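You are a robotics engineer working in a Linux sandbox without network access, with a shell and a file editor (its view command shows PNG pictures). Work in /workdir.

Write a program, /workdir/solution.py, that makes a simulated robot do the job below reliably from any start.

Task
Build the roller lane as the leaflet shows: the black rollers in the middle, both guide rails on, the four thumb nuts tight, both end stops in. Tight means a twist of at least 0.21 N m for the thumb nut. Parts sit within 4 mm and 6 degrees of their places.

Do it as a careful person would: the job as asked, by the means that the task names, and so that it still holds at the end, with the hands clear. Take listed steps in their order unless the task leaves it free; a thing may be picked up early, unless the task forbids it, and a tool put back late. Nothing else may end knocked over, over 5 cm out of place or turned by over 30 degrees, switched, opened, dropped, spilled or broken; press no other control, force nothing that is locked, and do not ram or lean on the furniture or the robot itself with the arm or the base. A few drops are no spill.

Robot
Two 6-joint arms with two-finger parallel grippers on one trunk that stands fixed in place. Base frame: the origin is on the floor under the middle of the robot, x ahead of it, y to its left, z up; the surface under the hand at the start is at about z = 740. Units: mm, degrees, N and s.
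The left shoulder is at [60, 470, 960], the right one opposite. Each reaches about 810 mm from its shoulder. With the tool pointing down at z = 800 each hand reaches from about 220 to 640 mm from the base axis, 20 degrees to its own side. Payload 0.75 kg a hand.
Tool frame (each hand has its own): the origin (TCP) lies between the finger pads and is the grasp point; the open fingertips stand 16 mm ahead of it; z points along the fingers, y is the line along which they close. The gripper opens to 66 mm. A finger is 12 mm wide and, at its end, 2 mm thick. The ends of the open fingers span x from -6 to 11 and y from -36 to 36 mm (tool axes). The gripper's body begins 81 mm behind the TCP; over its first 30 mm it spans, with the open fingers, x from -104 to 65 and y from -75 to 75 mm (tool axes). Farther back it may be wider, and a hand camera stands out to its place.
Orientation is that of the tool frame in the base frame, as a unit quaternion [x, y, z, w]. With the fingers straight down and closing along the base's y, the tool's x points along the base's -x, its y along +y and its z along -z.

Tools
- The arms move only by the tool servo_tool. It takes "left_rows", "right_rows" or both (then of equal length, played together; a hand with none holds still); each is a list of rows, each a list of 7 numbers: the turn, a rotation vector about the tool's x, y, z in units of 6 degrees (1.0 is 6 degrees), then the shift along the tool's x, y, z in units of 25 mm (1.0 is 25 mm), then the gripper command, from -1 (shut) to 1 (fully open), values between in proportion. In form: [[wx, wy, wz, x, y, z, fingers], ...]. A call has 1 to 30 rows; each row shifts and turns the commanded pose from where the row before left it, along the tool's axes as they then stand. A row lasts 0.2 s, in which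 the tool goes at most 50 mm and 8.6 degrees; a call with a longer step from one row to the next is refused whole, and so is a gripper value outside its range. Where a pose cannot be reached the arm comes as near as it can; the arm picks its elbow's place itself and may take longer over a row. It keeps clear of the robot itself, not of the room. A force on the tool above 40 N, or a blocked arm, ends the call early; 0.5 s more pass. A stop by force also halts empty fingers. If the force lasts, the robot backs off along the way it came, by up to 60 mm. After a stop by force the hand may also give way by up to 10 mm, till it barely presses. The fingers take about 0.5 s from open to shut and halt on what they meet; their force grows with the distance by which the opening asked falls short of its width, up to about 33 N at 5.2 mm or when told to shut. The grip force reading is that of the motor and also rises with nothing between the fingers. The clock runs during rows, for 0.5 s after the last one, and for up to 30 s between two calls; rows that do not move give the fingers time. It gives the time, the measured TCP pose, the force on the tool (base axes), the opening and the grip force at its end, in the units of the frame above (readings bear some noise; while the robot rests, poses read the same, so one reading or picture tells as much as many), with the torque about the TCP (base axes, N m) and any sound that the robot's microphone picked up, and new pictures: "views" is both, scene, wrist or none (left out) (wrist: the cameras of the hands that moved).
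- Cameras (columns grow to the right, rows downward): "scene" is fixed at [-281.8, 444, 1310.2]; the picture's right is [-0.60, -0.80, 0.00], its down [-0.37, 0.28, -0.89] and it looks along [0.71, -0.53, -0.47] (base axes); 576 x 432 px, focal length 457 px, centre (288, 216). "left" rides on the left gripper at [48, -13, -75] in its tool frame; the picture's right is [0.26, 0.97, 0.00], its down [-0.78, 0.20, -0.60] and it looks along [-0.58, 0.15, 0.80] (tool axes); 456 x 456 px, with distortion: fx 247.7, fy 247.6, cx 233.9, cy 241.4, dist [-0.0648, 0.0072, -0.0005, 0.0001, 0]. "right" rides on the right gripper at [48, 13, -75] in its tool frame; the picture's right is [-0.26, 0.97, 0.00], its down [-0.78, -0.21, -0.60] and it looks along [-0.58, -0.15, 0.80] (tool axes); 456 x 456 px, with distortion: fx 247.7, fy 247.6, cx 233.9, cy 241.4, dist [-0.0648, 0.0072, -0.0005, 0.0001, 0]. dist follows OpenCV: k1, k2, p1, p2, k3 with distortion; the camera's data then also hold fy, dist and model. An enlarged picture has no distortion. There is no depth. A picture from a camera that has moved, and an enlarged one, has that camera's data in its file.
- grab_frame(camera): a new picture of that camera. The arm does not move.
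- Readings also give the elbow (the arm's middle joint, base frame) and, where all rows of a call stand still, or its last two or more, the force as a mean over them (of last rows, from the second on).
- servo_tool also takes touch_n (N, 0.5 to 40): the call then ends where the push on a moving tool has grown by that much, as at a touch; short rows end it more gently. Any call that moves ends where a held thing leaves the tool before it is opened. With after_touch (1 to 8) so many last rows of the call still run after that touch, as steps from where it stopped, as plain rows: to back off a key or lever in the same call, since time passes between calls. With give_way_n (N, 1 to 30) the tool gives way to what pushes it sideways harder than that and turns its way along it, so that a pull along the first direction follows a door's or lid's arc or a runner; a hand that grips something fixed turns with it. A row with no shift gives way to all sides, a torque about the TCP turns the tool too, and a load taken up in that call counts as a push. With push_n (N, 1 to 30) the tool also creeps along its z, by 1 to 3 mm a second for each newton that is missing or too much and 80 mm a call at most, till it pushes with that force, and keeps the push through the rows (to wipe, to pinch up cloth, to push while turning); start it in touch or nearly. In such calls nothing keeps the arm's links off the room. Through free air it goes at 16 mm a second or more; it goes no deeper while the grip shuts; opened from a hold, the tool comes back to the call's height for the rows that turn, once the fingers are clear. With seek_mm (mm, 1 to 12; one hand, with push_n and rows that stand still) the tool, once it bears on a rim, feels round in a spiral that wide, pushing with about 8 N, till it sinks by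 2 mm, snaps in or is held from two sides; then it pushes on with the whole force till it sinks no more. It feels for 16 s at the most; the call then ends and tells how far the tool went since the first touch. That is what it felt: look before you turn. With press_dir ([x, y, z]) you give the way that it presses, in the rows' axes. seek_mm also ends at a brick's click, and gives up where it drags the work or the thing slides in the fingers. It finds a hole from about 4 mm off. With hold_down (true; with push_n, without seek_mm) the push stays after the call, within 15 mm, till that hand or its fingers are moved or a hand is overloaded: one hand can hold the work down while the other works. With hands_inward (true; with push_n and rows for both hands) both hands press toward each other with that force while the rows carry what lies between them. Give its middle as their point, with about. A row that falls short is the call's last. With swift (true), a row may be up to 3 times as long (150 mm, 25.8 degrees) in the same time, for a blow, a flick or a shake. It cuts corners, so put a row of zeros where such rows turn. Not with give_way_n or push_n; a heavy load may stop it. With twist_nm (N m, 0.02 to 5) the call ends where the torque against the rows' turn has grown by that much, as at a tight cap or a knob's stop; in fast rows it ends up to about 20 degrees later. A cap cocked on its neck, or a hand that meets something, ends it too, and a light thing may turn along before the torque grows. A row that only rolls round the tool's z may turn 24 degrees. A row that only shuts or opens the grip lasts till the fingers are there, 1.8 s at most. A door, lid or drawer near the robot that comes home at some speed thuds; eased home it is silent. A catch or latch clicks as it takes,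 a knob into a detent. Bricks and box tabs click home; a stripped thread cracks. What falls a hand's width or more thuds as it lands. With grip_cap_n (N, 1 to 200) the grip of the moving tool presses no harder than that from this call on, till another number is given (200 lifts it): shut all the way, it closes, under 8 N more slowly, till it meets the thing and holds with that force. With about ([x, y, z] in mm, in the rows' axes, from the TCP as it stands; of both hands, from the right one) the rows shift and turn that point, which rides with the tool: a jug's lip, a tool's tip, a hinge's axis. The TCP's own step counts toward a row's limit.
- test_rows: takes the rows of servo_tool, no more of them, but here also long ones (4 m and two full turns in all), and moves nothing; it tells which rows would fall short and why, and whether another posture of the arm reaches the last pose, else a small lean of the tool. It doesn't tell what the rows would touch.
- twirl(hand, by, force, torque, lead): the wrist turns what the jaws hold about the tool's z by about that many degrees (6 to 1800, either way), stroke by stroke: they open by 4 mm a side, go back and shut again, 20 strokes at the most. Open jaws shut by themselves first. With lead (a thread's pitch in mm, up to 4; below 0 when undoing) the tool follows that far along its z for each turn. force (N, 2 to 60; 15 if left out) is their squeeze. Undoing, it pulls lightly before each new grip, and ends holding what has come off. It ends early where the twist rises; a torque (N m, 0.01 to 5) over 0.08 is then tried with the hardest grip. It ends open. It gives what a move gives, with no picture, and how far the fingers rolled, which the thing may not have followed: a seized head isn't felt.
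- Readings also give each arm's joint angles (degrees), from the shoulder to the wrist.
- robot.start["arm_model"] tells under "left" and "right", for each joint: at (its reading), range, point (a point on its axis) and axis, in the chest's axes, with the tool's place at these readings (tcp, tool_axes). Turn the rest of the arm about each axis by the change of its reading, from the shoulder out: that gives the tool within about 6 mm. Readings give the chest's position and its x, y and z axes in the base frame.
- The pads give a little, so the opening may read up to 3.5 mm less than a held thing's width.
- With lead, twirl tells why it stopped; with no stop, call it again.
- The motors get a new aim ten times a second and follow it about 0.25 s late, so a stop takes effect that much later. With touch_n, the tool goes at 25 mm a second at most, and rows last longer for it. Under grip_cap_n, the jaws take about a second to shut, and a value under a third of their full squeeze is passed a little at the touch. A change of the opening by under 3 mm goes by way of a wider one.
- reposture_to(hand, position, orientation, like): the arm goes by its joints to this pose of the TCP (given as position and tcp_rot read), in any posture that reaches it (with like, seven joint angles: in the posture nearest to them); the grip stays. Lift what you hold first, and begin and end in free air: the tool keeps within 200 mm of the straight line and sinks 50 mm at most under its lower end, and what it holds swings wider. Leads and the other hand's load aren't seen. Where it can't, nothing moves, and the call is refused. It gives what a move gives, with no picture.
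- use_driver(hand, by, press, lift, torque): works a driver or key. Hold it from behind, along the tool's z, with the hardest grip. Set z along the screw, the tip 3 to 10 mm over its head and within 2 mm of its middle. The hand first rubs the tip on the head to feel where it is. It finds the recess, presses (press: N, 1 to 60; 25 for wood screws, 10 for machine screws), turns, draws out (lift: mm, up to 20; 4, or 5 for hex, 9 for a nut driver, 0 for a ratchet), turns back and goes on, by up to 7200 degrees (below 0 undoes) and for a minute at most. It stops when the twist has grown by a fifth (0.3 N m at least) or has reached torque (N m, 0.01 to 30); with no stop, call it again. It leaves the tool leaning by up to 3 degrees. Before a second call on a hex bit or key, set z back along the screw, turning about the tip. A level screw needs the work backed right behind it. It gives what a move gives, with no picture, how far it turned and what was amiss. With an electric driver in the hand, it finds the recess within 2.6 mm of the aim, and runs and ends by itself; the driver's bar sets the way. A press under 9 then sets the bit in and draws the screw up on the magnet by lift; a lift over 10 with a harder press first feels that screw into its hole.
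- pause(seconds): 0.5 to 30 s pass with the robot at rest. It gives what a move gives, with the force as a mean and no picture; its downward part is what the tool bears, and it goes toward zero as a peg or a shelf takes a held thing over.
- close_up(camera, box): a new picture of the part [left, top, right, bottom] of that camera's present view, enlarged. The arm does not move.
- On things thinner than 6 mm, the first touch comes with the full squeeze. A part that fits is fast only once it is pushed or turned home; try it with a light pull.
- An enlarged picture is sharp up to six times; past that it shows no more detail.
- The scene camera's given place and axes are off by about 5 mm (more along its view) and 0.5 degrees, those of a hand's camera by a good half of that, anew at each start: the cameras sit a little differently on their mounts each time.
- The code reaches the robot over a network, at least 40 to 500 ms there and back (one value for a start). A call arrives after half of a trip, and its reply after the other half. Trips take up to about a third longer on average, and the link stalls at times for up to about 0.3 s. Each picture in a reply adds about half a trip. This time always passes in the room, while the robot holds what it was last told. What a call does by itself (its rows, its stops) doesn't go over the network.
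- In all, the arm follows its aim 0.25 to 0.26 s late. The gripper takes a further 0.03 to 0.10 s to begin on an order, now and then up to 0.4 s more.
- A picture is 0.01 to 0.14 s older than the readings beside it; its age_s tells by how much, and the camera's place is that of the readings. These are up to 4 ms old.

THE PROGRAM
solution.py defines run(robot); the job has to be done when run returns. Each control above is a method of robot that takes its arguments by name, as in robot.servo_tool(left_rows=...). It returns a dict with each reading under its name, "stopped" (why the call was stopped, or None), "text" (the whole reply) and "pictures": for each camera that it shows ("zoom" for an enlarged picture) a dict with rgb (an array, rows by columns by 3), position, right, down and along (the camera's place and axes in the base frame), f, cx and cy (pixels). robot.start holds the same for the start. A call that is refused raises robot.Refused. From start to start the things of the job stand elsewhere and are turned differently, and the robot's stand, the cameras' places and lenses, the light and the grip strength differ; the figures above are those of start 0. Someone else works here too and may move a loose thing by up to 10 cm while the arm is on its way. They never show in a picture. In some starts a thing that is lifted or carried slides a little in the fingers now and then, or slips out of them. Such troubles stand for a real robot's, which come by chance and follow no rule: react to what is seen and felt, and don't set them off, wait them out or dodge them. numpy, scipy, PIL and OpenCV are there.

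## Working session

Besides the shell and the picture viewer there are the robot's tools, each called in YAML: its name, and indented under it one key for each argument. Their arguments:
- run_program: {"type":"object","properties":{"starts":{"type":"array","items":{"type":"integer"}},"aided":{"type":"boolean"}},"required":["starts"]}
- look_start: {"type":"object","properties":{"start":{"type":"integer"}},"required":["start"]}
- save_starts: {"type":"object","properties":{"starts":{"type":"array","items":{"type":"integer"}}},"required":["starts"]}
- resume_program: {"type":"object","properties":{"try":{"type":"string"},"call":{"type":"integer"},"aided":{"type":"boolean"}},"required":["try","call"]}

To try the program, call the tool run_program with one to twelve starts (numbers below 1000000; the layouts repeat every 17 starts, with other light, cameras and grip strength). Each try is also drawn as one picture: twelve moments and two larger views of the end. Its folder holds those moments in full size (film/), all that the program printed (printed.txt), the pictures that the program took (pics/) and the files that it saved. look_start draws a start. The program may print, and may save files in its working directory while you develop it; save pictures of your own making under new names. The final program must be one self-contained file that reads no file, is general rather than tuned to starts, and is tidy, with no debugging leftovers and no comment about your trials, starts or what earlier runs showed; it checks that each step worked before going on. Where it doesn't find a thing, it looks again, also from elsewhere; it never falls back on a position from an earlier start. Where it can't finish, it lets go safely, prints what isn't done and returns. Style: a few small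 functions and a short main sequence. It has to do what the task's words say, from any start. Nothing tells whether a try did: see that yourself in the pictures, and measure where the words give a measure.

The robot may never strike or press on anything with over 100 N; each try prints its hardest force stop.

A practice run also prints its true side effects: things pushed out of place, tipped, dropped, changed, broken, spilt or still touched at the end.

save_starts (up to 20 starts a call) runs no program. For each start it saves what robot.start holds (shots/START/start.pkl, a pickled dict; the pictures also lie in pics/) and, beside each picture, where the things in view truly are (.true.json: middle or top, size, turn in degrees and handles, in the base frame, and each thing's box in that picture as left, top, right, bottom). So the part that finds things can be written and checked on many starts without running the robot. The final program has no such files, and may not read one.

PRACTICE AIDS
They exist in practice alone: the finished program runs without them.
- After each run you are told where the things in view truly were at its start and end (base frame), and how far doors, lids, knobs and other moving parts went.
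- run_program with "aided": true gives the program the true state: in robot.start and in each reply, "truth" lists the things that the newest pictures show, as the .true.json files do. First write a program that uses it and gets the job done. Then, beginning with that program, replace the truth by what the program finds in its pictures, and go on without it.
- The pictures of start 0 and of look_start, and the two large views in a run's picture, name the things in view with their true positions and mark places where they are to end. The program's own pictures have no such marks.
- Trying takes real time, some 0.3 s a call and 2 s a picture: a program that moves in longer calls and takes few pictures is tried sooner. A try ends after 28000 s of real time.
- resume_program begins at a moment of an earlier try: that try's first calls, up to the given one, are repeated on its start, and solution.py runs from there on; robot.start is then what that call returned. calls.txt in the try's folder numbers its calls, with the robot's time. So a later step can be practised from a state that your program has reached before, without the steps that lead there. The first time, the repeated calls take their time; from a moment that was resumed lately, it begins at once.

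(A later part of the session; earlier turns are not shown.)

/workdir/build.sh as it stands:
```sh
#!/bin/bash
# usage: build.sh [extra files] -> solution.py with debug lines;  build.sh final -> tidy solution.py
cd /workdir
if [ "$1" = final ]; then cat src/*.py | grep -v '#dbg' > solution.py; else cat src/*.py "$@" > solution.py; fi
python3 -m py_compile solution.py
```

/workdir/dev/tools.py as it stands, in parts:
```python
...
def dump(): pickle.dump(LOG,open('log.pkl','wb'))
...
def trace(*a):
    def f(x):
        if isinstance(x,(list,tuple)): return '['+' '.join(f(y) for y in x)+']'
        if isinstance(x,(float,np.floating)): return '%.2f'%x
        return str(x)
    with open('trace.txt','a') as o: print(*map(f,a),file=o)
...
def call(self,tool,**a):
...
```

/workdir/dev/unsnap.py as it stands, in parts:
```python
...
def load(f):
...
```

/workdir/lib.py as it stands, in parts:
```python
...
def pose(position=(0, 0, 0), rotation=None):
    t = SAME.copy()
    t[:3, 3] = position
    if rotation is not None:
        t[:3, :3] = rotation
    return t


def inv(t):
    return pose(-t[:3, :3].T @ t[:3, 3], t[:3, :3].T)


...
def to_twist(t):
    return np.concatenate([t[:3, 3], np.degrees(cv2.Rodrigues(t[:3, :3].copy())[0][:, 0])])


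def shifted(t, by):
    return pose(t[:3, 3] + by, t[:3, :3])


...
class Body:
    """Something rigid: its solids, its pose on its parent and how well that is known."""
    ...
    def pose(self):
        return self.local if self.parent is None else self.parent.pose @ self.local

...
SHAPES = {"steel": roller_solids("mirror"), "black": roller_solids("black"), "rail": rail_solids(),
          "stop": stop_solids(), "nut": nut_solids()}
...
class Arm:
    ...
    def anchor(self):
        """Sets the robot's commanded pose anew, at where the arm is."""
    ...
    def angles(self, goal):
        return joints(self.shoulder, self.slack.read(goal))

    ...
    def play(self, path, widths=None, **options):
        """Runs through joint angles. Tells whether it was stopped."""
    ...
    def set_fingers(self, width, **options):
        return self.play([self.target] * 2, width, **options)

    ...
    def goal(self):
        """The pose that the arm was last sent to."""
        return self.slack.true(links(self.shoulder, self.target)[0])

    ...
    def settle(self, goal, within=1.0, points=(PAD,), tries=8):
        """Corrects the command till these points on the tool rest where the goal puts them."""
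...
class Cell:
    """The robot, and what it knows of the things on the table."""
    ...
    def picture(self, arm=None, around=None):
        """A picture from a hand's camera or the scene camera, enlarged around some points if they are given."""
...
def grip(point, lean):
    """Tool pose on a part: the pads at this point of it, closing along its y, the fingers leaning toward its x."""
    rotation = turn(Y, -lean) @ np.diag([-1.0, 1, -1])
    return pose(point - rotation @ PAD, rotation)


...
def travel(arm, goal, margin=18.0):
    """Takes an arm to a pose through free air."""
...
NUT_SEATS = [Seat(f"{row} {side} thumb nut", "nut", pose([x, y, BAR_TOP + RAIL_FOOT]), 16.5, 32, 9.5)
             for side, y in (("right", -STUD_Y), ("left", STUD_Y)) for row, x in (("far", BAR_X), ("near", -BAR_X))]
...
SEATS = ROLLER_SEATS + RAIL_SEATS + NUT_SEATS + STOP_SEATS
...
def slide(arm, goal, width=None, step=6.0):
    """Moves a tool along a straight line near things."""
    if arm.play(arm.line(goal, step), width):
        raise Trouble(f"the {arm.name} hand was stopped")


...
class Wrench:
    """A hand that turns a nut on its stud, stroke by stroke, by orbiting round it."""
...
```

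```bash
cd /workdir; for s in 2 10 1 13; do echo "== $s"; grep -E "stroke|WRENCH|HEIGHT|TROUBLE|STOP" runs/023_start$s/trace.txt | cut -c1-90 | awk '{ if ($1=="stroke") printf "[%s l%s o%s t%s g%s] ", $3,$5,$7,$9,$11; else print "\n" $0 }'; done
```

```text
== 2

WRENCH right 85 130 15.00 call 107

HEIGHT 7.35 [err [ 0.23  0.14 -0.25] true [  90. -150.   81.] -13.00 0]
[7.3 l130 o26.7 t0.09 g-0.2] [6.9 l130 o26.2 t0.08 g-0.4] [6.4 l130 o26.8 t0.05 g-0.3] [6.0 l130 o26.5 t0.07 g-0.3] [5.5 l130 o26.2 t0.08 g-0.3] [5.1 l130 o26.7 t0.10 g-0.2] [4.6 l130 o26.5 t0.06 g-0.3] [4.2 l130 o26.4 t0.07 g-0.3] [3.7 l130 o27.0 t0.08 g-0.4] [3.3 l130 o26.6 t0.03 g-0.5] [2.8 l130 o26.4 t0.07 g-0.3] [2.4 l130 o27.0 t0.09 g-0.5] [1.9 l130 o26.3 t0.06 g-0.3] [1.5 l130 o26.4 t0.06 g-0.1] [1.0 l130 o26.8 t0.10 g-0.4] [0.6 l45 o39.8 t0.02 g0.2] [0.6 l45 o39.8 t0.04 g-0.0] [0.6 l45 o26.9 t0.03 g-0.0] [0.4 l45 o26.4 t0.02 g-0.5] [0.3 l45 o26.5 t0.05 g-0.2] [0.1 l45 o26.3 t0.08 g-0.5] [-0.0 l45 o26.9 t0.16 g-0.3] [-0.2 l45 o26.5 t0.20 g-0.5] [-0.4 l45 o26.8 t0.18 g-0.9] [-0.5 l45 o26.4 t0.21 g-0.8] [-0.7 l45 o26.9 t0.19 g-0.8] [-0.8 l45 o26.9 t0.19 g-0.9] [-1.0 l45 o26.9 t0.21 g-0.9] [-1.1 l45 o27.1 t0.24 g-1.1] [-1.3 l45 o26.7 t0.19 g-1.3] [-1.5 l45 o26.8 t0.21 g-1.1] 
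HEIGHT -0.01 [err [ 0.01 -0.07  0.39] true [  90. -150.   73.] -57.00 0]

TROUBLE the far right thumb nut is not tight yet call 185

WRENCH right 85 130 15.00 call 187

HEIGHT -0.03 [err [ 0.03 -0.14  0.37] true [  90. -150.   73.] -57.00 0]
[-0.0 l45 o40.0 t0.00 g0.1] [-0.0 l45 o40.0 t0.03 g-0.0] [-0.0 l45 o26.6 t0.20 g-1.2] [-0.2 l45 o26.7 t0.23 g-0.9] [-0.3 l45 o27.0 t0.25 g-0.7] [-0.5 l45 o26.9 t0.23 g-0.9] 
HEIGHT 0.01 [err [ 0.06 -0.12  0.41] true [  90. -150.   73.] -58.00 0]

WRENCH left 355 65 48.00 call 284

HEIGHT 7.59 [err [ 0.1   0.06 -0.01] true [ 90. 150.  81.] -82.00 0]
[7.6 l65 o26.5 t0.16 g-0.2] [7.4 l65 o26.6 t0.22 g0.1] [7.1 l65 o27.1 t0.08 g0.4] [6.9 l65 o26.7 t0.14 g-0.4] [6.7 l65 o26.5 t0.14 g-0.3] [6.5 l65 o26.5 t0.11 g-0.3] [6.2 l65 o26.2 t0.22 g0.1] [6.0 l65 o26.4 t0.15 g-0.5] [5.8 l65 o26.4 t0.21 g-0.2] [5.6 l65 o26.5 t0.19 g-0.3] [5.3 l65 o26.6 t0.17 g-0.1] [5.1 l65 o26.7 t0.12 g-0.1] [4.9 l65 o26.6 t0.11 g0.1] [4.7 l65 o26.3 t0.17 g0.4] [4.4 l65 o26.7 t0.17 g-0.0] [4.2 l65 o26.8 t0.07 g0.1] [4.0 l65 o26.6 t0.16 g0.3] [3.8 l65 o26.7 t0.17 g-0.2] [3.5 l65 o27.0 t0.13 g0.5] [3.3 l65 o26.7 t0.10 g0.1] [3.1 l65 o26.1 t0.16 g-0.0] [2.8 l65 o26.2 t0.13 g-0.1] [2.6 l65 o26.4 t0.09 g-0.1] [2.4 l65 o27.0 t0.11 g0.0] [2.2 l65 o27.0 t0.11 g0.4] [1.9 l65 o26.4 t0.16 g-0.1] [1.7 l65 o26.0 t0.17 g0.0] [1.5 l65 o26.4 t0.14 g0.1] [1.3 l65 o26.9 t0.16 g0.0] [1.0 l65 o26.9 t0.15 g0.3] [0.8 l65 o26.4 t0.17 g-0.1] [0.6 l45 o39.5 t0.08 g0.7] [0.6 l45 o39.5 t0.09 g0.5] [0.6 l45 o26.8 t0.12 g0.4] [0.4 l45 o26.3 t0.12 g0.5] [0.3 l45 o26.6 t0.09 g0.4] [0.1 l45 o26.3 t0.26 g-0.0] [-0.0 l45 o26.6 t-0.08 g0.0] [-0.2 l45 o26.5 t0.23 g-0.2] [-0.3 l45 o26.6 t0.27 g-0.3] [-0.5 l45 o26.5 t0.01 g0.2] [-0.7 l45 o26.5 t0.22 g-0.1] [-0.8 l45 o26.3 t0.23 g-0.1] [-1.0 l45 o26.4 t0.24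 g-0.6] [-1.1 l45 o26.3 t0.24 g-0.0] [-1.3 l45 o26.5 t0.21 g-0.3] [-1.4 l45 o26.6 t0.17 g-0.2] 
HEIGHT 0.11 [err [ 0.07 -0.1   0.51] true [ 90. 150.  73.] -111.00 0]

TROUBLE the far left thumb nut is not tight yet call 391

WRENCH left 355 65 48.00 call 393

HEIGHT 0.09 [err [0.11 0.06 0.49] true [ 90. 150.  73.] -111.00 0]
[0.1 l45 o39.5 t0.12 g0.3] [0.1 l45 o39.5 t0.11 g0.4] [0.1 l45 o26.4 t0.29 g-0.1] [-0.1 l45 o26.6 t0.22 g-0.2] [-0.2 l45 o26.4 t0.24 g-0.2] [-0.4 l45 o26.5 t0.18 g-0.1] [-0.5 l45 o26.6 t0.20 g-0.2] [-0.7 l45 o26.5 t0.26 g-0.2] [-0.8 l45 o26.9 t0.25 g0.1] [-1.0 l45 o26.2 t0.19 g-0.2] [-1.2 l45 o26.7 t0.21 g-0.2] [-1.3 l45 o26.6 t0.25 g0.2] [-1.5 l45 o26.4 t0.29 g0.0] 
HEIGHT -0.09 [err [ 0.4  -0.3   0.31] true [ 90. 150.  73.] -113.00 0]

TROUBLE the far left thumb nut is not tight yet call 431

WRENCH left 355 65 48.00 call 433

TROUBLE the nut is not seen on its stud call 436
== 10

WRENCH right 75 85 42.00 call 110

HEIGHT 7.62 [err [-0.14 -0.03  0.02] true [  90. -150.   81.] -34.00 0]
[7.6 l85 o26.4 t0.12 g-0.0] [7.3 l85 o26.0 t0.15 g0.4] [7.0 l85 o26.1 t0.09 g-0.0] [6.7 l85 o26.3 t0.13 g-0.4] [6.4 l85 o26.7 t0.10 g0.3] [6.1 l85 o26.6 t0.12 g-0.0] [5.9 l85 o26.7 t0.06 g0.1] [5.6 l85 o26.6 t0.10 g-0.0] [5.3 l85 o26.1 t0.06 g-0.0] [5.0 l85 o26.0 t0.12 g0.7] [4.7 l85 o26.2 t0.10 g0.0] [4.4 l85 o26.5 t0.05 g0.6] [4.1 l85 o26.7 t0.14 g0.2] [3.8 l85 o26.7 t0.04 g0.1] [3.5 l85 o26.7 t0.10 g0.1] [3.2 l85 o26.5 t0.06 g0.3] [2.9 l85 o26.5 t0.09 g0.0] [2.6 l85 o26.1 t0.08 g0.2] [2.3 l85 o26.4 t0.07 g0.4] [2.0 l85 o26.2 t0.15 g0.1] [1.7 l85 o26.8 t0.06 g0.2] [1.4 l85 o27.0 t0.09 g0.2] [1.1 l85 o26.7 t0.07 g0.5] [0.8 l85 o26.7 t0.13 g0.1] [0.5 l45 o39.7 t0.06 g0.8] [0.5 l45 o39.7 t0.10 g0.6] [0.5 l45 o26.8 t0.13 g0.2] [0.4 l45 o26.1 t0.24 g0.5] [0.2 l45 o26.4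 t0.60 g-0.4] [0.1 l45 o26.5 t0.42 g-0.2] [-0.1 l45 o26.3 t0.39 g-0.2] 
HEIGHT 0.02 [err [-0.15 -0.13  0.42] true [  90. -150.   73.] -68.00 0]

WRENCH left 20 110 35.00 call 232

HEIGHT 8.03 [err [-0.4  -0.29  0.43] true [ 90. 150.  81.] 82.00 0]
[8.0 l110 o27.0 t0.16 g0.3] [7.7 l110 o26.6 t0.15 g0.1] [7.3 l110 o26.1 t0.16 g-0.1] [6.9 l110 o26.7 t0.14 g-0.1] [6.5 l110 o26.5 t0.15 g0.1] [6.1 l110 o26.1 t0.14 g0.1] [5.7 l110 o26.6 t0.16 g-0.1] [5.4 l110 o26.7 t0.13 g0.4] [5.0 l110 o26.2 t0.14 g0.4] [4.6 l110 o26.6 t0.15 g-0.3] [4.2 l110 o26.7 t0.15 g0.2] [3.8 l110 o26.5 t0.13 g0.3] [3.4 l110 o26.1 t0.14 g-0.3] [3.1 l110 o26.7 t0.13 g0.0] [2.7 l110 o26.6 t0.14 g0.0] [2.3 l110 o26.3 t0.12 g0.1] [1.9 l110 o26.7 t0.16 g-0.2] [1.5 l110 o26.6 t0.11 g0.4] [1.2 l110 o26.1 t0.16 g0.2] [0.8 l110 o26.6 t0.63 g-1.4] [0.4 l45 o40.4 t0.07 g0.6] [0.4 l45 o40.4 t0.05 g0.5] [0.4 l45 o26.2 t0.65 g-0.8] [0.2 l45 o26.0 t0.60 g-0.7] [0.1 l45 o26.3 t0.58 g-0.7] 
HEIGHT 0.27 [err [-0.12 -0.12  0.67] true [ 90. 150.  73.] 49.00 0]
== 1

TROUBLE things are not where they were call 33

TROUBLE the rail has slid in the fingers call 63

WRENCH right 65 85 42.00 call 124

HEIGHT 7.97 [err [-0.64  0.33  0.37] true [  90. -150.   81.] -109.00 0]
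[8.0 l85 o26.4 t0.16 g0.5] [7.7 l85 o26.3 t0.14 g0.3] [7.4 l85 o26.0 t0.13 g0.4] [7.1 l85 o26.2 t0.19 g-0.1] [6.8 l85 o26.4 t0.12 g0.1] [6.5 l85 o26.9 t0.13 g-0.0] [6.2 l85 o26.6 t0.09 g-0.0] [5.9 l85 o26.4 t0.18 g-0.3] [5.6 l85 o26.4 t0.15 g-0.1] [5.3 l85 o26.3 t0.12 g-0.0] [5.0 l85 o26.4 t0.16 g-0.1] [4.7 l85 o26.5 t0.12 g-0.3] [4.4 l85 o26.1 t0.13 g0.0] [4.1 l85 o26.7 t0.14 g0.1] [3.8 l85 o27.0 t0.15 g0.2] [3.5 l85 o26.4 t0.18 g0.7] [3.2 l85 o26.0 t0.13 g0.1] [2.9 l85 o26.2 t0.14 g0.0] [2.7 l85 o26.4 t0.13 g0.2] [2.4 l85 o26.4 t0.08 g0.1] [2.1 l85 o26.9 t0.09 g-0.0] [1.8 l85 o26.7 t0.13 g0.3] [1.5 l85 o26.7 t0.15 g0.5] [1.2 l85 o26.0 t0.10 g0.4] [0.9 l85 o26.1 t0.11 g0.1] [0.6 l45 o40.4 t0.06 g0.8] [0.6 l45 o40.4 t0.07 g0.7] [0.6 l45 o25.8 t0.33 g0.4] [0.4 l45 o26.8 t0.49 g-0.3] [0.3 l45 o26.6 t0.65 g-0.4] 
HEIGHT 0.16 [err [-0.18 -0.08  0.56] true [  90. -150.   73.] -158.00 0]

WRENCH left 355 55 48.00 call 267

HEIGHT 7.56 [err [ 0.13 -0.1  -0.04] true [ 90. 150.  81.] 130.00 0]
[7.6 l55 o26.4 t0.10 g0.4] [7.4 l55 o26.2 t0.07 g-0.2] [7.2 l55 o26.6 t0.19 g0.3] [7.0 l55 o26.5 t0.12 g-0.2] [6.8 l55 o26.4 t0.08 g0.0] [6.6 l55 o26.8 t0.16 g-0.0] [6.4 l55 o27.0 t0.06 g0.0] [6.2 l55 o26.5 t0.12 g0.0] [6.0 l55 o26.4 t0.10 g0.0] [5.8 l55 o26.4 t0.15 g0.2] [5.6 l55 o26.3 t0.13 g0.4] [5.5 l55 o26.3 t0.14 g0.3] [5.3 l55 o26.8 t0.09 g0.3] [5.1 l55 o26.8 t0.10 g0.5] [4.9 l55 o26.9 t0.13 g0.4] [4.7 l55 o26.7 t0.12 g0.4] [4.5 l55 o26.4 t0.14 g0.1] [4.3 l55 o26.4 t0.09 g0.5] [4.1 l55 o26.4 t0.17 g0.5] [3.9 l55 o26.8 t0.04 g0.4] [3.7 l55 o26.6 t0.10 g0.2] [3.5 l55 o26.9 t0.10 g0.3] [3.4 l55 o26.8 t0.14 g0.5] [3.2 l55 o26.6 t0.09 g0.5] [3.0 l55 o26.3 t0.12 g-0.0] [2.8 l55 o26.2 t0.07 g0.1] [2.6 l55 o26.2 t0.09 g0.2] [2.4 l55 o26.3 t0.16 g0.4] [2.2 l55 o26.6 t0.15 g0.5] [2.0 l55 o26.8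 t0.13 g0.2] [1.8 l55 o26.8 t0.14 g0.1] [1.6 l55 o26.6 t0.13 g0.0] [1.4 l55 o26.3 t0.05 g0.4] [1.3 l55 o26.1 t0.12 g0.1] [1.1 l55 o25.9 t0.07 g0.4] [0.9 l55 o26.6 t0.13 g0.6] [0.7 l45 o40.2 t0.07 g0.9] [0.7 l45 o40.2 t0.03 g0.8] [0.7 l45 o26.8 t0.06 g0.8] [0.5 l45 o26.5 t0.08 g0.4] [0.4 l45 o26.7 t0.12 g0.2] [0.2 l45 o26.2 t0.67 g-0.7] [0.1 l45 o26.4 t0.63 g-0.7] [-0.1 l45 o26.4 t0.55 g-0.6] 
TROUBLE the nut is not seen on its stud call 372

TROUBLE no more of these can be found: nut call 408

TROUBLE the nut is not seen in the fingers call 470
== 13

TROUBLE the rail does not sit right call 78

TROUBLE things are not where they were call 85

TROUBLE no more of these can be found: rail call 121

WRENCH right 55 50 48.00 call 156

HEIGHT 7.56 [err [ 0.    0.23 -0.04] true [  90. -150.   81.] 57.00 0]
[7.6 l50 o26.8 t0.10 g-0.1] [7.4 l50 o26.4 t0.09 g0.1] [7.2 l50 o26.4 t0.11 g0.3] [7.0 l50 o26.6 t0.12 g0.1] [6.9 l50 o26.8 t0.10 g-0.1] [6.7 l50 o26.5 t0.11 g-0.0] [6.5 l50 o26.3 t0.08 g0.1] [6.3 l50 o26.9 t0.09 g-0.2] [6.2 l50 o26.5 t0.10 g-0.4] [6.0 l50 o26.2 t0.12 g-0.3] [5.8 l50 o26.8 t0.09 g-0.0] [5.7 l50 o26.9 t0.10 g-0.1] [5.5 l50 o26.2 t0.03 g-0.1] [5.3 l50 o26.6 t0.06 g0.1] [5.1 l50 o26.9 t0.07 g-0.1] [5.0 l50 o26.7 t0.12 g-0.3] [4.8 l50 o26.2 t0.14 g0.0] [4.6 l50 o26.8 t0.12 g-0.3] [4.4 l50 o27.0 t0.15 g-0.3] [4.3 l50 o26.3 t0.08 g-0.1] [4.1 l50 o26.5 t0.08 g0.1] [3.9 l50 o27.1 t0.06 g0.1] [3.7 l50 o26.9 t0.13 g-0.1] [3.6 l50 o26.1 t0.11 g-0.4] [3.4 l50 o26.9 t0.07 g0.2] [3.2 l50 o26.9 t0.06 g-0.2] [3.0 l50 o26.0 t0.11 g-0.3] [2.9 l50 o26.2 t0.08 g-0.0] [2.7 l50 o26.7 t0.10 g-0.1] [2.5 l50 o27.0 t0.09 g-0.1] [2.4 l50 o26.3 t0.10 g-0.4] [2.2 l50 o26.7 t0.04 g0.2] [2.0 l50 o26.9 t0.04 g0.1] [1.8 l50 o26.9 t0.08 g-0.0] [1.7 l50 o26.5 t0.12 g0.1] [1.5 l50 o26.9 t0.12 g-0.0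] [1.3 l50 o26.4 t0.06 g-0.1] [1.1 l50 o26.1 t0.08 g0.3] [1.0 l50 o26.7 t0.07 g-0.0] [0.8 l50 o26.8 t0.09 g-0.2] [0.6 l45 o40.2 t0.12 g-0.0] [0.6 l45 o40.2 t0.03 g0.0] [0.6 l45 o26.3 t0.09 g-0.3] [0.5 l45 o27.0 t0.13 g-0.4] [0.3 l45 o26.8 t0.41 g-0.6] [0.1 l45 o26.9 t0.45 g-0.8] [-0.0 l45 o26.4 t0.66 g-1.2] 
HEIGHT -0.08 [err [-0.06 -0.23  0.32] true [  90. -150.   73.] 26.00 0]

WRENCH left 30 105 48.00 call 298

HEIGHT 7.68 [err [0.04 0.12 0.08] true [ 90. 150.  81.] 138.00 0]

   STOP 310 servo_tool stopped in row 7 (left hand): the force on the tool passed its limi
[7.7 l105 o26.0 t0.22 g-96.8] 
TROUBLE the fingers lost the nut call 311

WRENCH left 30 105 48.00 call 331

HEIGHT 7.49 [err [ 0.12 -0.17 -0.11] true [ 90. 150.  81.] 126.00 0]

   STOP 344 servo_tool stopped in row 8 (left hand): the held thing left the tool; the com
[7.5 l105 o0.0 t0.15 g-88.0] 
TROUBLE the fingers lost the nut call 345

WRENCH left 30 105 48.00 call 347

HEIGHT 7.53 [err [ 0.11  0.17 -0.07] true [ 90. 150.  81.] 101.00 0]

   STOP 357 servo_tool stopped in row 8 (left hand): the held thing left the tool; the com
[7.5 l105 o0.1 t0.12 g-90.4] 
TROUBLE the fingers lost the nut call 358

TROUBLE things are not where they were call 388

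TROUBLE things are not where they were call 396

TROUBLE things are not where they were call 404
```

```bash
cd /workdir; sed -n '170,176p' runs/023_start2/calls.txt | cut -c1-600; ls runs/023_start2/pics | head; for r in 020_start0 021_start0 021_start1 021_start12 021_start13 022_start0; do echo "== $r"; grep -E "stroke|WRENCH|HEIGHT|TROUBLE|STOP" runs/$r/trace.txt | cut -c1-90 | awk '{ if ($1=="stroke") printf "[%s l%s t%s g%s] ", $3,$5,$9,$11; else print "\n" $0 }' | cut -c1-900 | head -12; done
```

```text
170 408.0 s servo_tool
171 410.8 s servo_tool
172 414.1 s servo_tool
173 417.1 s servo_tool
174 420.0 s servo_tool
175 423.0 s servo_tool
176 425.9 s servo_tool
000_left.json
000_left.png
000_right.json
000_right.png
000_scene.json
000_scene.png
008_scene.json
008_scene.png
013_left.json
013_left.png
== 020_start0
== 021_start0

TROUBLE things are not where they were call 39

TROUBLE things are not where they were call 56

TROUBLE things are not where they were call 73

TROUBLE things are not where they were call 90

TROUBLE things are not where they were call 107
== 021_start1

TROUBLE no hand can bring a part to the place of the far guide rail call 244

TROUBLE no hand can bring a part to the place of the far guide rail call 246

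TROUBLE no hand can bring a part to the place of the far guide rail call 246

TROUBLE no hand can bring a part to the place of the far guide rail call 246

TROUBLE no hand can bring a part to the place of the far guide rail call 246
== 021_start12

TROUBLE the rail has slid in the fingers call 249

WRENCH right 180 130 0.00 call 388

HEIGHT 7.45 [err [ 0.17 -0.23 -0.15] true [  90. -150.   81.] -47.00 0]
[7.5 l130 t0.07 g-0.6] [7.0 l130 t0.04 g-0.6] [6.5 l130 t0.02 g-0.4] [6.1 l130 t0.05 g-0.1] 
HEIGHT 4.56 [err [-0.16 -0.07 -1.04] true [  90. -150.   79.] 175.00 0]
[4.6 l130 t0.05 g-0.5] [4.1 l130 t0.07 g-0.8] [3.7 l130 t0.04 g-0.5] [3.2 l130 t0.06 g-0.7] 
HEIGHT 2.42 [err [-0.28 -0.04 -1.18] true [  90. -150.   77.] 28.00 0]
[2.4 l130 t0.05 g-0.4] [2.0 l130 t0.09 g-0.6] [1.5 l130 t0.05 g-0.8] [1.1 l130 t0.02 g-0.4] 
HEIGHT 1.00 [err [-0.12 -0.14 -1.6 ] true [  90. -150.   76.] -123.00 0]
== 021_start13

TROUBLE no hand can bring a part to the place of the far guide rail call 263

TROUBLE no hand can bring a part to the place of the far guide rail call 265

TROUBLE no hand can bring a part to the place of the far guide rail call 265

TROUBLE no hand can bring a part to the place of the far guide rail call 265

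TROUBLE no hand can bring a part to the place of the far guide rail call 265
== 022_start0
```

```bash
cd /workdir; python3 - <<'E'
import pickle
for s in (0,2):
    d=pickle.load(open(f'shots/{s}/start.pkl','rb'))
    print(d.keys()); print(d['text'][:3000])
E
```

```text
dict_keys(['stopped', 'text', 't', 'left_position', 'left_tcp_rot', 'left_wrist_force', 'left_ft_torque', 'left_opening', 'left_finger_force', 'left_joint angles', 'left_elbow', 'right_position', 'right_tcp_rot', 'right_wrist_force', 'right_ft_torque', 'right_opening', 'right_finger_force', 'right_joint angles', 'right_elbow', 'chest position', 'chest axes', 'pictures', 'arm_model'])
t: 0.0
left_position: [333.1, 120.9, 1033.0]
left_tcp_rot: [0.0, 1.0, 0.004, -0.004]
left_wrist_force: [-1.3, 0.1, 0.1]
left_ft_torque: [0.0, 0.04, 0.04]
left_opening: 66.0
left_finger_force: 0.0
left_joint angles: [51.9, 17.3, 0.0, 72.0, 0.1, 91.5, 51.9]
left_elbow: [146.9, 356.6, 1226.9]
right_position: [321.1, -149.3, 1016.2]
right_tcp_rot: [-0.001, 1.0, -0.004, -0.003]
right_wrist_force: [-0.2, 0.8, -0.1]
right_ft_torque: [0.01, -0.01, 0.02]
right_opening: 65.9
right_finger_force: 0.0
right_joint angles: [50.8, 11.2, 0.0, 83.9, 0.0, 85.5, 50.7]
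right_elbow: [131.6, -380.3, 1242.1]
chest position: [-0.1, -0.1, 960.0]
chest axes: [[1.0, 0.0, 0.0], [0.0, 1.0, 0.0], [0.0, 0.0, 1.0]]
dict_keys(['stopped', 'text', 't', 'left_position', 'left_tcp_rot', 'left_wrist_force', 'left_ft_torque', 'left_opening', 'left_finger_force', 'left_joint angles', 'left_elbow', 'right_position', 'right_tcp_rot', 'right_wrist_force', 'right_ft_torque', 'right_opening', 'right_finger_force', 'right_joint angles', 'right_elbow', 'chest position', 'chest axes', 'pictures', 'arm_model'])
t: 0.0
left_position: [340.1, 99.1, 1019.9]
left_tcp_rot: [0.001, 1.0, 0.006, -0.003]
left_wrist_force: [0.5, 0.3, 1.0]
left_ft_torque: [0.03, 0.01, 0.01]
left_opening: 66.2
left_finger_force: 0.0
left_joint angles: [53.0, 22.0, 0.0, 67.3, 0.0, 91.5, 52.8]
left_elbow: [160.3, 338.2, 1215.3]
right_position: [385.9, -323.4, 1092.9]
right_tcp_rot: [-0.001, 1.0, -0.003, -0.004]
right_wrist_force: [0.1, 0.2, 0.7]
right_ft_torque: [-0.04, -0.01, -0.03]
right_opening: 65.8
right_finger_force: 0.1
right_joint angles: [24.2, 0.3, 0.0, 83.4, 0.0, 96.9, 24.1]
right_elbow: [116.7, -444.9, 1258.7]
chest position: [0.0, 0.2, 959.9]
chest axes: [[1.0, 0.0, 0.0], [0.0, 1.0, 0.0], [0.0, 0.0, 1.0]]
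```

```bash
cd /workdir; grep -l "stroke" runs/*/trace.txt runs/*/printed.txt; for f in $(grep -l "stroke" runs/0{1,2}[0-9]*/trace.txt | grep -v 023); do echo == $f; grep stroke $f | tail -8 | cut -c1-120; done; cat dev/unsnap.py
```

```text
runs/015_start1/trace.txt
runs/015_start8/trace.txt
runs/021_start12/trace.txt
runs/023_start1/trace.txt
runs/023_start10/trace.txt
runs/023_start13/trace.txt
runs/023_start2/trace.txt
runs/011_start0/printed.txt
== runs/015_start1/trace.txt
   stroke h 0.9 op 26.7 twist 0.51 lag -2.0 [0.34 0.22 0.74] [ 0.48 -0.19  0.5 ]
   stroke h 0.6 op 26.6 twist 0.56 lag -2.2 [0.44 0.39 0.54] [-0.49 -0.33  0.09]
   stroke h 0.4 op 26.6 twist 0.54 lag -1.9 [-0.27  0.23 -0.42] [ 0.51 -0.32 -0.25]
   stroke h 1.5 op 26.9 twist 0.58 lag -2.3 [0.33 0.48 0.39] [ 0.05  0.71 -0.15]
   stroke h 1.2 op 26.7 twist 0.58 lag -2.4 [-0.7   0.39 -0.22] [ 0.08 -1.01  0.09]
   stroke h 1.0 op 27.0 twist 0.50 lag -2.3 [-0.9   0.51 -0.08] [ 0.51 -0.55 -0.38]
   stroke h 0.7 op 26.7 twist 0.53 lag -2.1 [-1.01  0.43 -0.54] [-0.44  0.21  0.13]
   stroke h 0.4 op 26.5 twist 0.53 lag -2.3 [-0.29  0.59  0.06] [-0.63 -1.12 -0.27]
== runs/015_start8/trace.txt
   stroke h 1.2 op 26.7 twist 0.73 lag -2.4 [ 0.16 -0.19  1.08] [-1.41 -0.52 -0.71]
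   stroke h 0.9 op 26.3 twist 0.70 lag -2.3 [ 1.   -0.54 -0.14] [ 0.38  0.63 -0.53]
   stroke h 0.5 op 26.5 twist 0.66 lag -2.5 [ 1.47 -0.69  0.3 ] [ 0.21 -0.4  -0.38]
   stroke h 0.2 op 26.4 twist 0.64 lag -2.4 [ 0.77 -0.51  0.16] [ 0.67 -0.06  1.  ]
   stroke h 1.2 op 26.5 twist 0.62 lag -2.6 [ 1.78 -0.61  1.48] [0.21 0.16 0.86]
   stroke h 0.9 op 26.5 twist 0.67 lag -2.3 [ 0.07 -0.29  0.55] [ 1.77 -1.16 -0.58]
   stroke h 0.5 op 26.6 twist 0.69 lag -2.3 [-0.26 -0.37 -0.69] [-1.17  0.92  0.14]
   stroke h 0.2 op 26.2 twist 0.58 lag -2.3 [ 1.7  -0.46  0.66] [-1.36 -0.41 -0.63]
== runs/021_start12/trace.txt
   stroke h 0.0 len 30 op 26.6 twist 0.42 lag -1.8 [-0.51  0.36  0.72]
   stroke h 0.0 len 30 op 26.6 twist 0.46 lag -2.2 [-1.52  0.82  1.52]
   stroke h 0.0 len 30 op 26.6 twist 0.47 lag -2.0 [-1.71  0.8   1.93]
   stroke h 0.0 len 30 op 26.2 twist 0.50 lag -2.6 [-3.26  1.84  0.91]
   stroke h 0.0 len 30 op 26.6 twist 0.47 lag -2.2 [-1.58  0.72  1.93]
   stroke h 0.0 len 30 op 26.4 twist 0.51 lag -2.3 [-1.95  1.32  1.02]
   stroke h 0.0 len 30 op 26.3 twist 0.48 lag -2.0 [-3.24  1.91  0.92]
   stroke h 0.0 len 30 op 26.4 twist 0.49 lag -2.4 [-3.02  1.45  1.82]
import sys,pickle,os; os.environ['OMP_NUM_THREADS']='1'; sys.path.insert(0,'/workdir')
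import numpy as np,cv2,lib as S
S.trace=S.show=S.snap=lambda *a,**k:None
class Stub:
    start=pickle.load(open('/workdir/shots/0/start.pkl','rb'))
def load(f):
    d=pickle.load(open(f,'rb')); st=d['state']; r=Stub(); r.start=dict(Stub.start,truth=d['start_truth']); cell=S.Cell(r); cell.last_truth=d['truth']
    cell.frame.local=st['frame']; cell.scene_camera.local,cell.scene_camera.cov=st['scene']
    par={'frame':cell.frame,'left':cell.left.tool,'right':cell.right.tool,None:None}
    for k,l,p,c in st['parts']: cell.parts.append(S.Body(S.SHAPES[k],l,par[p],c,k))
    for a in cell.arms:
        s=st['arms'][a.name]; a.tool.local,a.tool.cov,a.camera.local,a.opening,a.q,a.read=s['tool'],s['cov'],s['camera'],s['opening'],s['q'],s['read']
        a.slack.mean,a.slack.cov,a.slack.at=s['mean'],s['scov'],s['read']; a.held=None if s['held'] is None else cell.parts[s['held']]; a.target=a.aim=a.q; a.width=a.opening
        for side,fg in zip((-1,1),a.fingers): fg.local=S.pose([0,side*a.opening/2,0])
        a.limbs.solids=[S.Solid(*e,'hand',sharp=False) for e in S.limb_ends(a.shoulder,a.q)]
    cell.built={s:cell.parts[st['built'][s.name]] for s in S.SEATS if s.name in st['built']}
    cams={'scene':cell.scene_camera,'left':cell.left.camera,'right':cell.right.camera}
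    pics=[S.Picture(dict(p,rgb=cv2.imdecode(p['png'],1)),cams[p['who']]) for p in d['pics']]
    return cell,pics,(None if d['part'] is None else cell.parts[d['part']]),d
```

```bash
cd /workdir; ls dev; grep -il "finger_force\|twirl" runs/*/printed.txt runs/*/trace.txt dev/*.py 2>/dev/null
```

```text
D.json
an12.py
an18.py
an18b.py
an19.py
an19b.py
an19c.py
an9.py
an9b.py
base0.py
cal1.py
cal2.py
draw.py
ed.py
fake.py
head0.py
lay.py
plot.py
pmodel.py
poses.pkl
seq.py
seq2.py
snap_0000_confirm.pkl
snap_0000_locate.pkl
t_align.py
t_all.py
t_loc.py
t_nut.py
t_stands.py
t_station.py
tools.py
trace.txt
unsnap.py
x_band.py
x_body.py
x_err.py
x_far.py
x_nut.py
x_rail.py
x_ramp.py
x_self.py
x_servo.py
runs/003_start6/printed.txt
runs/004_start7/printed.txt
runs/011_start0/printed.txt
runs/017_start8/printed.txt
dev/fake.py
```

```bash
cd /workdir; ls runs/023_start2/snap* | head -30; ls runs/023_start10/snap* | head -30; sed -n '180,190p' runs/023_start2/calls.txt; grep -n "twirl" -B2 -A8 runs/011_start0/printed.txt | cut -c1-300 | head -60; grep -i "finger_force" runs/017_start8/printed.txt runs/003_start6/printed.txt runs/004_start7/printed.txt runs/011_start0/printed.txt | cut -c1-200 | head -20
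```

```text
runs/023_start2/snap_0028_confirm.pkl
runs/023_start2/snap_0033_confirm.pkl
runs/023_start2/snap_0037_confirm.pkl
runs/023_start2/snap_0049_locate.pkl
runs/023_start2/snap_0072_locate.pkl
runs/023_start2/snap_0078_confirm.pkl
runs/023_start2/snap_0080_confirm.pkl
runs/023_start2/snap_0093_locate.pkl
runs/023_start2/snap_0107_locate.pkl
runs/023_start2/snap_0112_locate.pkl
runs/023_start2/snap_0185_locate.pkl
runs/023_start2/snap_0190_locate.pkl
runs/023_start2/snap_0211_locate.pkl
runs/023_start2/snap_0214_confirm.pkl
runs/023_start2/snap_0219_confirm.pkl
runs/023_start2/snap_0231_locate.pkl
runs/023_start2/snap_0247_locate.pkl
runs/023_start2/snap_0254_confirm.pkl
runs/023_start2/snap_0259_confirm.pkl
runs/023_start2/snap_0272_locate.pkl
runs/023_start2/snap_0284_locate.pkl
runs/023_start2/snap_0289_locate.pkl
runs/023_start2/snap_0391_locate.pkl
runs/023_start2/snap_0396_locate.pkl
runs/023_start2/snap_0431_locate.pkl
runs/023_start2/snap_0436_locate.pkl
runs/023_start2/snap_0443_confirm.pkl
runs/023_start2/snap_0448_confirm.pkl
runs/023_start2/snap_0466_locate.pkl
runs/023_start2/snap_0473_locate.pkl
runs/023_start10/snap_0028_confirm.pkl
runs/023_start10/snap_0034_confirm.pkl
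runs/023_start10/snap_0039_confirm.pkl
runs/023_start10/snap_0045_confirm.pkl
runs/023_start10/snap_0059_locate.pkl
runs/023_start10/snap_0075_locate.pkl
runs/023_start10/snap_0081_confirm.pkl
runs/023_start10/snap_0085_confirm.pkl
runs/023_start10/snap_0099_locate.pkl
runs/023_start10/snap_0110_locate.pkl
runs/023_start10/snap_0115_locate.pkl
runs/023_start10/snap_0191_locate.pkl
runs/023_start10/snap_0196_confirm.pkl
runs/023_start10/snap_0200_confirm.pkl
runs/023_start10/snap_0215_locate.pkl
runs/023_start10/snap_0232_locate.pkl
runs/023_start10/snap_0237_locate.pkl
runs/023_start10/snap_0297_locate.pkl
runs/023_start10/snap_0302_confirm.pkl
runs/023_start10/snap_0306_confirm.pkl
runs/023_start10/snap_0318_locate.pkl
runs/023_start10/snap_0325_locate.pkl
runs/023_start10/snap_0342_locate.pkl
runs/023_start10/snap_0369_locate.pkl
runs/023_start10/snap_0375_confirm.pkl
runs/023_start10/snap_0382_confirm.pkl
runs/023_start10/snap_0399_locate.pkl
runs/023_start10/snap_0432_locate.pkl
180 437.4 s servo_tool
181 440.1 s servo_tool
182 443.3 s servo_tool
183 444.8 s servo_tool
184 445.0 s grab_frame
185 445.4 s close_up
186 446.9 s servo_tool
187 448.6 s servo_tool
188 450.8 s servo_tool
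189 451.0 s grab_frame
190 451.3 s close_up
33-nut down in-hand change [-0.12  0.12  0.13  0.05  0.02 -0.04] sd [0.28 0.28 0.24 0.42 0.29 0.97] [(np.float64(0.3902439024390244), 16), (np.float64(0.7021276595744681), 33), (np.float64(0.0), 0)] 
34-   est [ 404.96 -200.    819.97] [ 0.19 -0.36 -0.31] truth ([406.0, -201.0, 825.0], -90.0, 1)
35:   STOP twirl the arm has no room for the strokes
36-t: 195.8
37-left_position: [322.6, -123.5, 886.8]
38-left_tcp_rot: [0.346, 0.843, -0.121, 0.394]
39-left_wrist_force: [-0.2, 0.4, 1.1]
40-left_ft_torque: [0.0, -0.01, 0.03]
41-left_opening: 66.2
42-left_finger_force: 0.1
43-left_joint angles: [73.6, 42.3, 0.0, 71.9, -50.5, 33.1, 64.3]
--
69-[ -91.33 -155.01   92.63]
70-([405.0, -200.0, 819.0], -59.0, 0)
71:   STOP twirl the grip shut on nothing
72-t: 354.9
73-left_position: [322.6, -123.7, 884.5]
74-left_tcp_rot: [0.347, 0.843, -0.12, 0.393]
75-left_wrist_force: [0.1, -0.6, 0.4]
76-left_mean force: [0.04, 0.03, 0.04]
77-left_ft_torque: [0.0, 0.01, 0.01]
78-left_opening: 66.2
79-left_finger_force: 0.0
--
81-[ -84.5  -149.88   75.82]
82-([405.0, -200.0, 817.0], -71.0, 0)
83:   STOP twirl the jaws are shut, and hold nothing
84-t: 357.1
85-left_position: [322.6, -123.7, 884.5]
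86-left_tcp_rot: [0.347, 0.843, -0.12, 0.393]
87-left_wrist_force: [-0.6, -1.1, 1.1]
88-left_mean force: [-0.1, 0.3, 0.17]
89-left_ft_torque: [0.01, 0.0, 0.01]
90-left_opening: 66.2
91-left_finger_force: 0.1
runs/017_start8/printed.txt:['arm_model', 'chest axes', 'chest position', "left joints allow a turn about the tool's z of", 'left_elbow', 'left_finger_force', 'left_ft_torque', 'left_joint angles', 'l
runs/017_start8/printed.txt:right_finger_force: 0.0
runs/003_start6/printed.txt:dict_keys(['stopped', 'text', 't', 'left_position', 'left_tcp_rot', 'left_wrist_force', 'left_ft_torque', 'left_opening', 'left_finger_force', 'left_joint angles', 'left_el
runs/004_start7/printed.txt:left_finger_force: 0.1
runs/004_start7/printed.txt:right_finger_force: 0.0
runs/011_start0/printed.txt:left_finger_force: 0.1
runs/011_start0/printed.txt:right_finger_force: 16.7
runs/011_start0/printed.txt:left_finger_force: 0.1
runs/011_start0/printed.txt:left_finger_force: 0.0
runs/011_start0/printed.txt:left_finger_force: 0.1
```

```bash
cd /workdir; cat > dev/resume.py <<'E'

def restore(robot,run,n,tag='locate'):
    """Cell as it was at a snapshot of an earlier try (for resume_program)."""
    d=pickle.load(open('/workdir/runs/%s/snap_%04d_%s.pkl'%(run,n,tag),'rb')); st=d['state']
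    s=int(run.split('start')[1]); now=robot.start
    first=pickle.load(open('/workdir/shots/%d/start.pkl'%s,'rb')); first['truth']=d['start_truth']
    class R:
        start=first; Refused=robot.Refused
        def __getattr__(self,k): return getattr(robot,k)
    cell=Cell(R()); cell.last_truth=d['truth']
    cell.frame.local=st['frame']; cell.scene_camera.local,cell.scene_camera.cov=st['scene']
    par={'frame':cell.frame,'left':cell.left.tool,'right':cell.right.tool,None:None}
    for k,l,p,c in st['parts']: cell.parts.append(Body(SHAPES[k],l,par[p],c,k))
    for a in cell.arms:
        s=st['arms'][a.name]; a.camera.local=s['camera']
        a.slack.mean,a.slack.cov,a.slack.at=s['mean'],s['scov'],s['read']; a.held=None if s['held'] is None else cell.parts[s['held']]
    cell.built={s:cell.parts[st['built'][s.name]] for s in SEATS if s.name in st['built']}
    cell.call('pause',seconds=.5)
    for a in cell.arms: a.width=0 if a.held else a.opening; a.anchor()
    return cell
E
cat > dev/x_twist.py <<'E'

def run(robot):
    t=robot.start.get('t')
    start=2 if abs(float(os.environ.get('X',0)))>=0 and os.path.exists('/tmp/which2') else 10
    cell=restore(robot,*{2:('023_start2',185),10:('023_start10',191)}[start])
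    seat=NUT_SEATS[0]; home=cell.frame.pose@seat.local; arm=cell.right
    ff=lambda:cell.last['right_finger_force']
    try:
      for lean,z in ((15,13),(15,9),(15,16),(0,12),(35,14.5),(48,15.4)):
        w=Wrench(arm,home,grip([0,0,z],lean))
        trace('LEAN',lean,z,w.first,w.length)
        if w.length<30: continue
        mid=w.first-w.length/2
        arm.width=40
        slide(arm,shifted(arm.goal,(w.pose(22,mid)[2,3]-arm.goal[2,3])*Z))
        travel(arm,w.pose(22,mid+15)); slide(arm,w.pose(0,mid+15)); arm.settle(w.pose(0,mid+15),1.0)
        for rep in range(2):
            arm.set_fingers(0); trace(' shut',arm.opening,ff(),arm.torque[2],arm.force)
            out=[]
            for a in (2,4,6,9,12,18,30):
                arm.play([arm.angles(w.pose(0,mid+15-a))]); out.append((a,round(arm.torque[2],2),round(to_twist(w.pose(0,mid+15-a)@inv(arm.pose))[5],1),ff()))
            trace('  ',out)
            for k in range(2):
                cell.call('pause',seconds=2); trace('   pause',arm.torque[2],ff(),arm.opening)
            arm.set_fingers(40); trace('   open',arm.torque[2])
            arm.play([arm.angles(w.pose(0,mid+15-a)) for a in (22,15,7,0)])
        if lean==0:
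            for force,torque in ((15,.25),(60,.25),(60,.5)):
                r=cell.call('twirl',hand='right',by=90,force=force,torque=torque,lead=1.25); trace(r['text'])
            arm.anchor()
        cell.picture(arm); trace([ (t['name'],t['centre'],t['yaw']) for t in cell.last['truth'] if 'nut' in t['name']])
    except Exception:
        import traceback; trace(traceback.format_exc())
    dump()
E
./build.sh dev/tools.py dev/resume.py dev/x_twist.py; touch /tmp/which2
```

```text
(no output)
```

resume_program:
  try: "023_start2"
  call: 185
  aided: true

```text
start 2: the program ran to its end; ended at 620 s after 143 calls; force stops 0; side effects: none; picture: runs/024_start2/film.png
truly, at the start (base frame, mm): short steel roller middle [378.0, 235.0, 771.0], turned -180.0 degrees; short rubber roller middle [534.0, 235.0, 771.0], turned -180.0 degrees; short rubber roller middle [612.0, 235.0, 771.0], turned -180.0 degrees; short steel roller middle [456.0, 235.0, 771.0], turned -180.0 degrees; guide rail middle [311.0, -87.0, 758.0], turned -91.0 degrees; guide rail middle [398.0, -148.0, 758.0], turned -89.0 degrees; end stop middle [552.0, -440.0, 786.0], turned 0.0 degrees; end stop middle [608.0, -440.0, 786.0], turned 0.0 degrees; thumb nut middle [318.0, -468.0, 749.0], turned 94.0 degrees; thumb nut middle [404.0, -392.0, 755.0], turned -155.0 degrees; thumb nut middle [476.0, -508.0, 749.0], turned -67.0 degrees; thumb nut middle [306.0, -339.0, 749.0], turned 67.0 degrees
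truly, at the end (base frame, mm): short steel roller middle [378.0, 235.0, 771.0], turned -180.0 degrees; short rubber roller middle [534.0, 235.0, 771.0], turned -180.0 degrees; short rubber roller middle [612.0, 235.0, 771.0], turned -180.0 degrees; short steel roller middle [456.0, 235.0, 771.0], turned -180.0 degrees; guide rail middle [311.0, -87.0, 758.0], turned -91.0 degrees; guide rail middle [634.0, -99.0, 818.0], turned -90.0 degrees; end stop middle [552.0, -440.0, 786.0], turned 0.0 degrees; end stop middle [608.0, -440.0, 786.0], turned 0.0 degrees; thumb nut middle [635.0, -250.0, 813.0], turned -75.0 degrees; thumb nut middle [306.0, -339.0, 749.0], turned 67.0 degrees; leaflet middle [865.0, -90.0, 873.0], turned -96.0 degrees
```

```bash
cd /workdir; grep -vE "^travel|^left_|chest|elbow" runs/024_start2/trace.txt | cut -c1-260
```

```text
LEAN 15 13 85 130
 shut 26.70 30.10 0.03 [10.1  3.5  0.3]
   [[2 0.32 -0.90 29.90] [4 0.22 -1.10 30.00] [6 0.24 -1.00 29.90] [9 0.12 -0.70 30.00] [12 0.15 -0.60 30.00] [18 0.36 -1.10 29.80] [30 0.34 -1.60 30.40]]
   pause 0.25 30.10 26.70
   pause 0.21 30.20 26.70
   open 0.07
 shut 26.80 30.00 0.03 [-7.5 -3.   1.3]
   [[2 0.24 -0.80 30.10] [4 0.28 -1.00 30.30] [6 0.22 -1.00 30.20] [9 0.18 -0.70 30.40] [12 0.12 -0.40 30.10] [18 0.30 -1.00 29.70] [30 0.36 -1.50 30.10]]
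   pause 0.27 30.10 26.80
   pause 0.22 30.10 26.80
   open 0.02
[[thumb nut [635.00 -250.00 813.00] -59.00] [thumb nut [404.00 -392.00 755.00] -155.00] [thumb nut [306.00 -339.00 749.00] 67.00]]
LEAN 15 9 85 130
 shut 26.70 29.80 0.04 [ 6.5  1.5 -1.1]
   [[2 0.30 -1.00 29.80] [4 0.29 -1.00 30.10] [6 0.28 -1.00 30.10] [9 0.23 -1.00 29.90] [12 0.18 -0.90 30.10] [18 0.22 -0.70 29.70] [30 0.34 -1.40 29.80]]
   pause 0.22 29.80 26.80
   pause 0.23 30.30 26.80
   open 0.10
 shut 26.60 30.50 -0.07 [-16.   -5.9   2.1]
   [[2 0.26 -0.80 30.00] [4 0.31 -0.80 29.90] [6 0.33 -1.00 29.70] [9 0.30 -1.30 29.70] [12 0.31 -1.30 30.60] [18 0.29 -1.20 30.30] [30 0.05 -0.50 29.50]]
   pause -0.06 30.60 26.60
   pause -0.10 30.40 26.60
   open 0.05
[[thumb nut [635.00 -250.00 813.00] -74.00] [thumb nut [404.00 -392.00 755.00] -155.00] [thumb nut [306.00 -339.00 749.00] 67.00]]
LEAN 15 16 85 130
 shut 26.60 30.70 -0.04 [-2.6 -1.4 -2.5]
   [[2 0.24 -0.70 30.10] [4 0.33 -1.10 29.80] [6 0.41 -1.20 30.00] [9 0.47 -1.70 30.00] [12 0.41 -1.50 30.20] [18 0.31 -1.10 30.10] [30 0.08 -0.20 29.60]]
   pause -0.01 30.50 26.40
   pause 0.00 29.50 26.40
   open -0.02
 shut 26.60 30.20 -0.10 [-6.5 -1.3  2.1]
   [[2 0.15 -0.60 29.50] [4 0.28 -1.00 30.80] [6 0.34 -1.50 30.00] [9 0.47 -1.70 30.30] [12 0.43 -1.40 29.60] [18 0.27 -1.10 30.10] [30 0.08 -0.40 30.40]]
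   pause 0.01 30.30 26.40
   pause 0.00 30.30 26.40
   open -0.01
[[thumb nut [635.00 -250.00 813.00] -74.00] [thumb nut [404.00 -392.00 755.00] -155.00] [thumb nut [306.00 -339.00 749.00] 67.00]]
LEAN 0 12 0 0
LEAN 35 14.50 95 115
 shut 26.60 30.20 -0.07 [ 9.1  3.3 -0.9]
   [[2 0.38 -1.20 29.60] [4 0.41 -1.00 29.50] [6 0.40 -1.20 30.20] [9 0.36 -0.90 30.30] [12 0.30 -0.80 29.80] [18 0.22 -0.50 29.80] [30 0.37 -1.00 30.40]]
   pause 0.31 30.20 26.50
   pause 0.25 30.10 26.50
   open 0.01
 shut 26.70 30.10 -0.19 [-9.6 -1.3  2.3]
   [[2 0.39 -1.10 29.70] [4 0.40 -1.20 29.90] [6 0.39 -1.10 29.90] [9 0.32 -1.00 29.90] [12 0.31 -0.70 30.20] [18 0.16 -0.40 30.20] [30 0.38 -0.70 29.60]]
   pause 0.22 29.80 26.30
   pause 0.10 30.10 26.30
   open 0.03
[[thumb nut [635.00 -250.00 813.00] -75.00] [thumb nut [404.00 -392.00 755.00] -155.00] [thumb nut [306.00 -339.00 749.00] 67.00]]
LEAN 48 15.40 5 25
```

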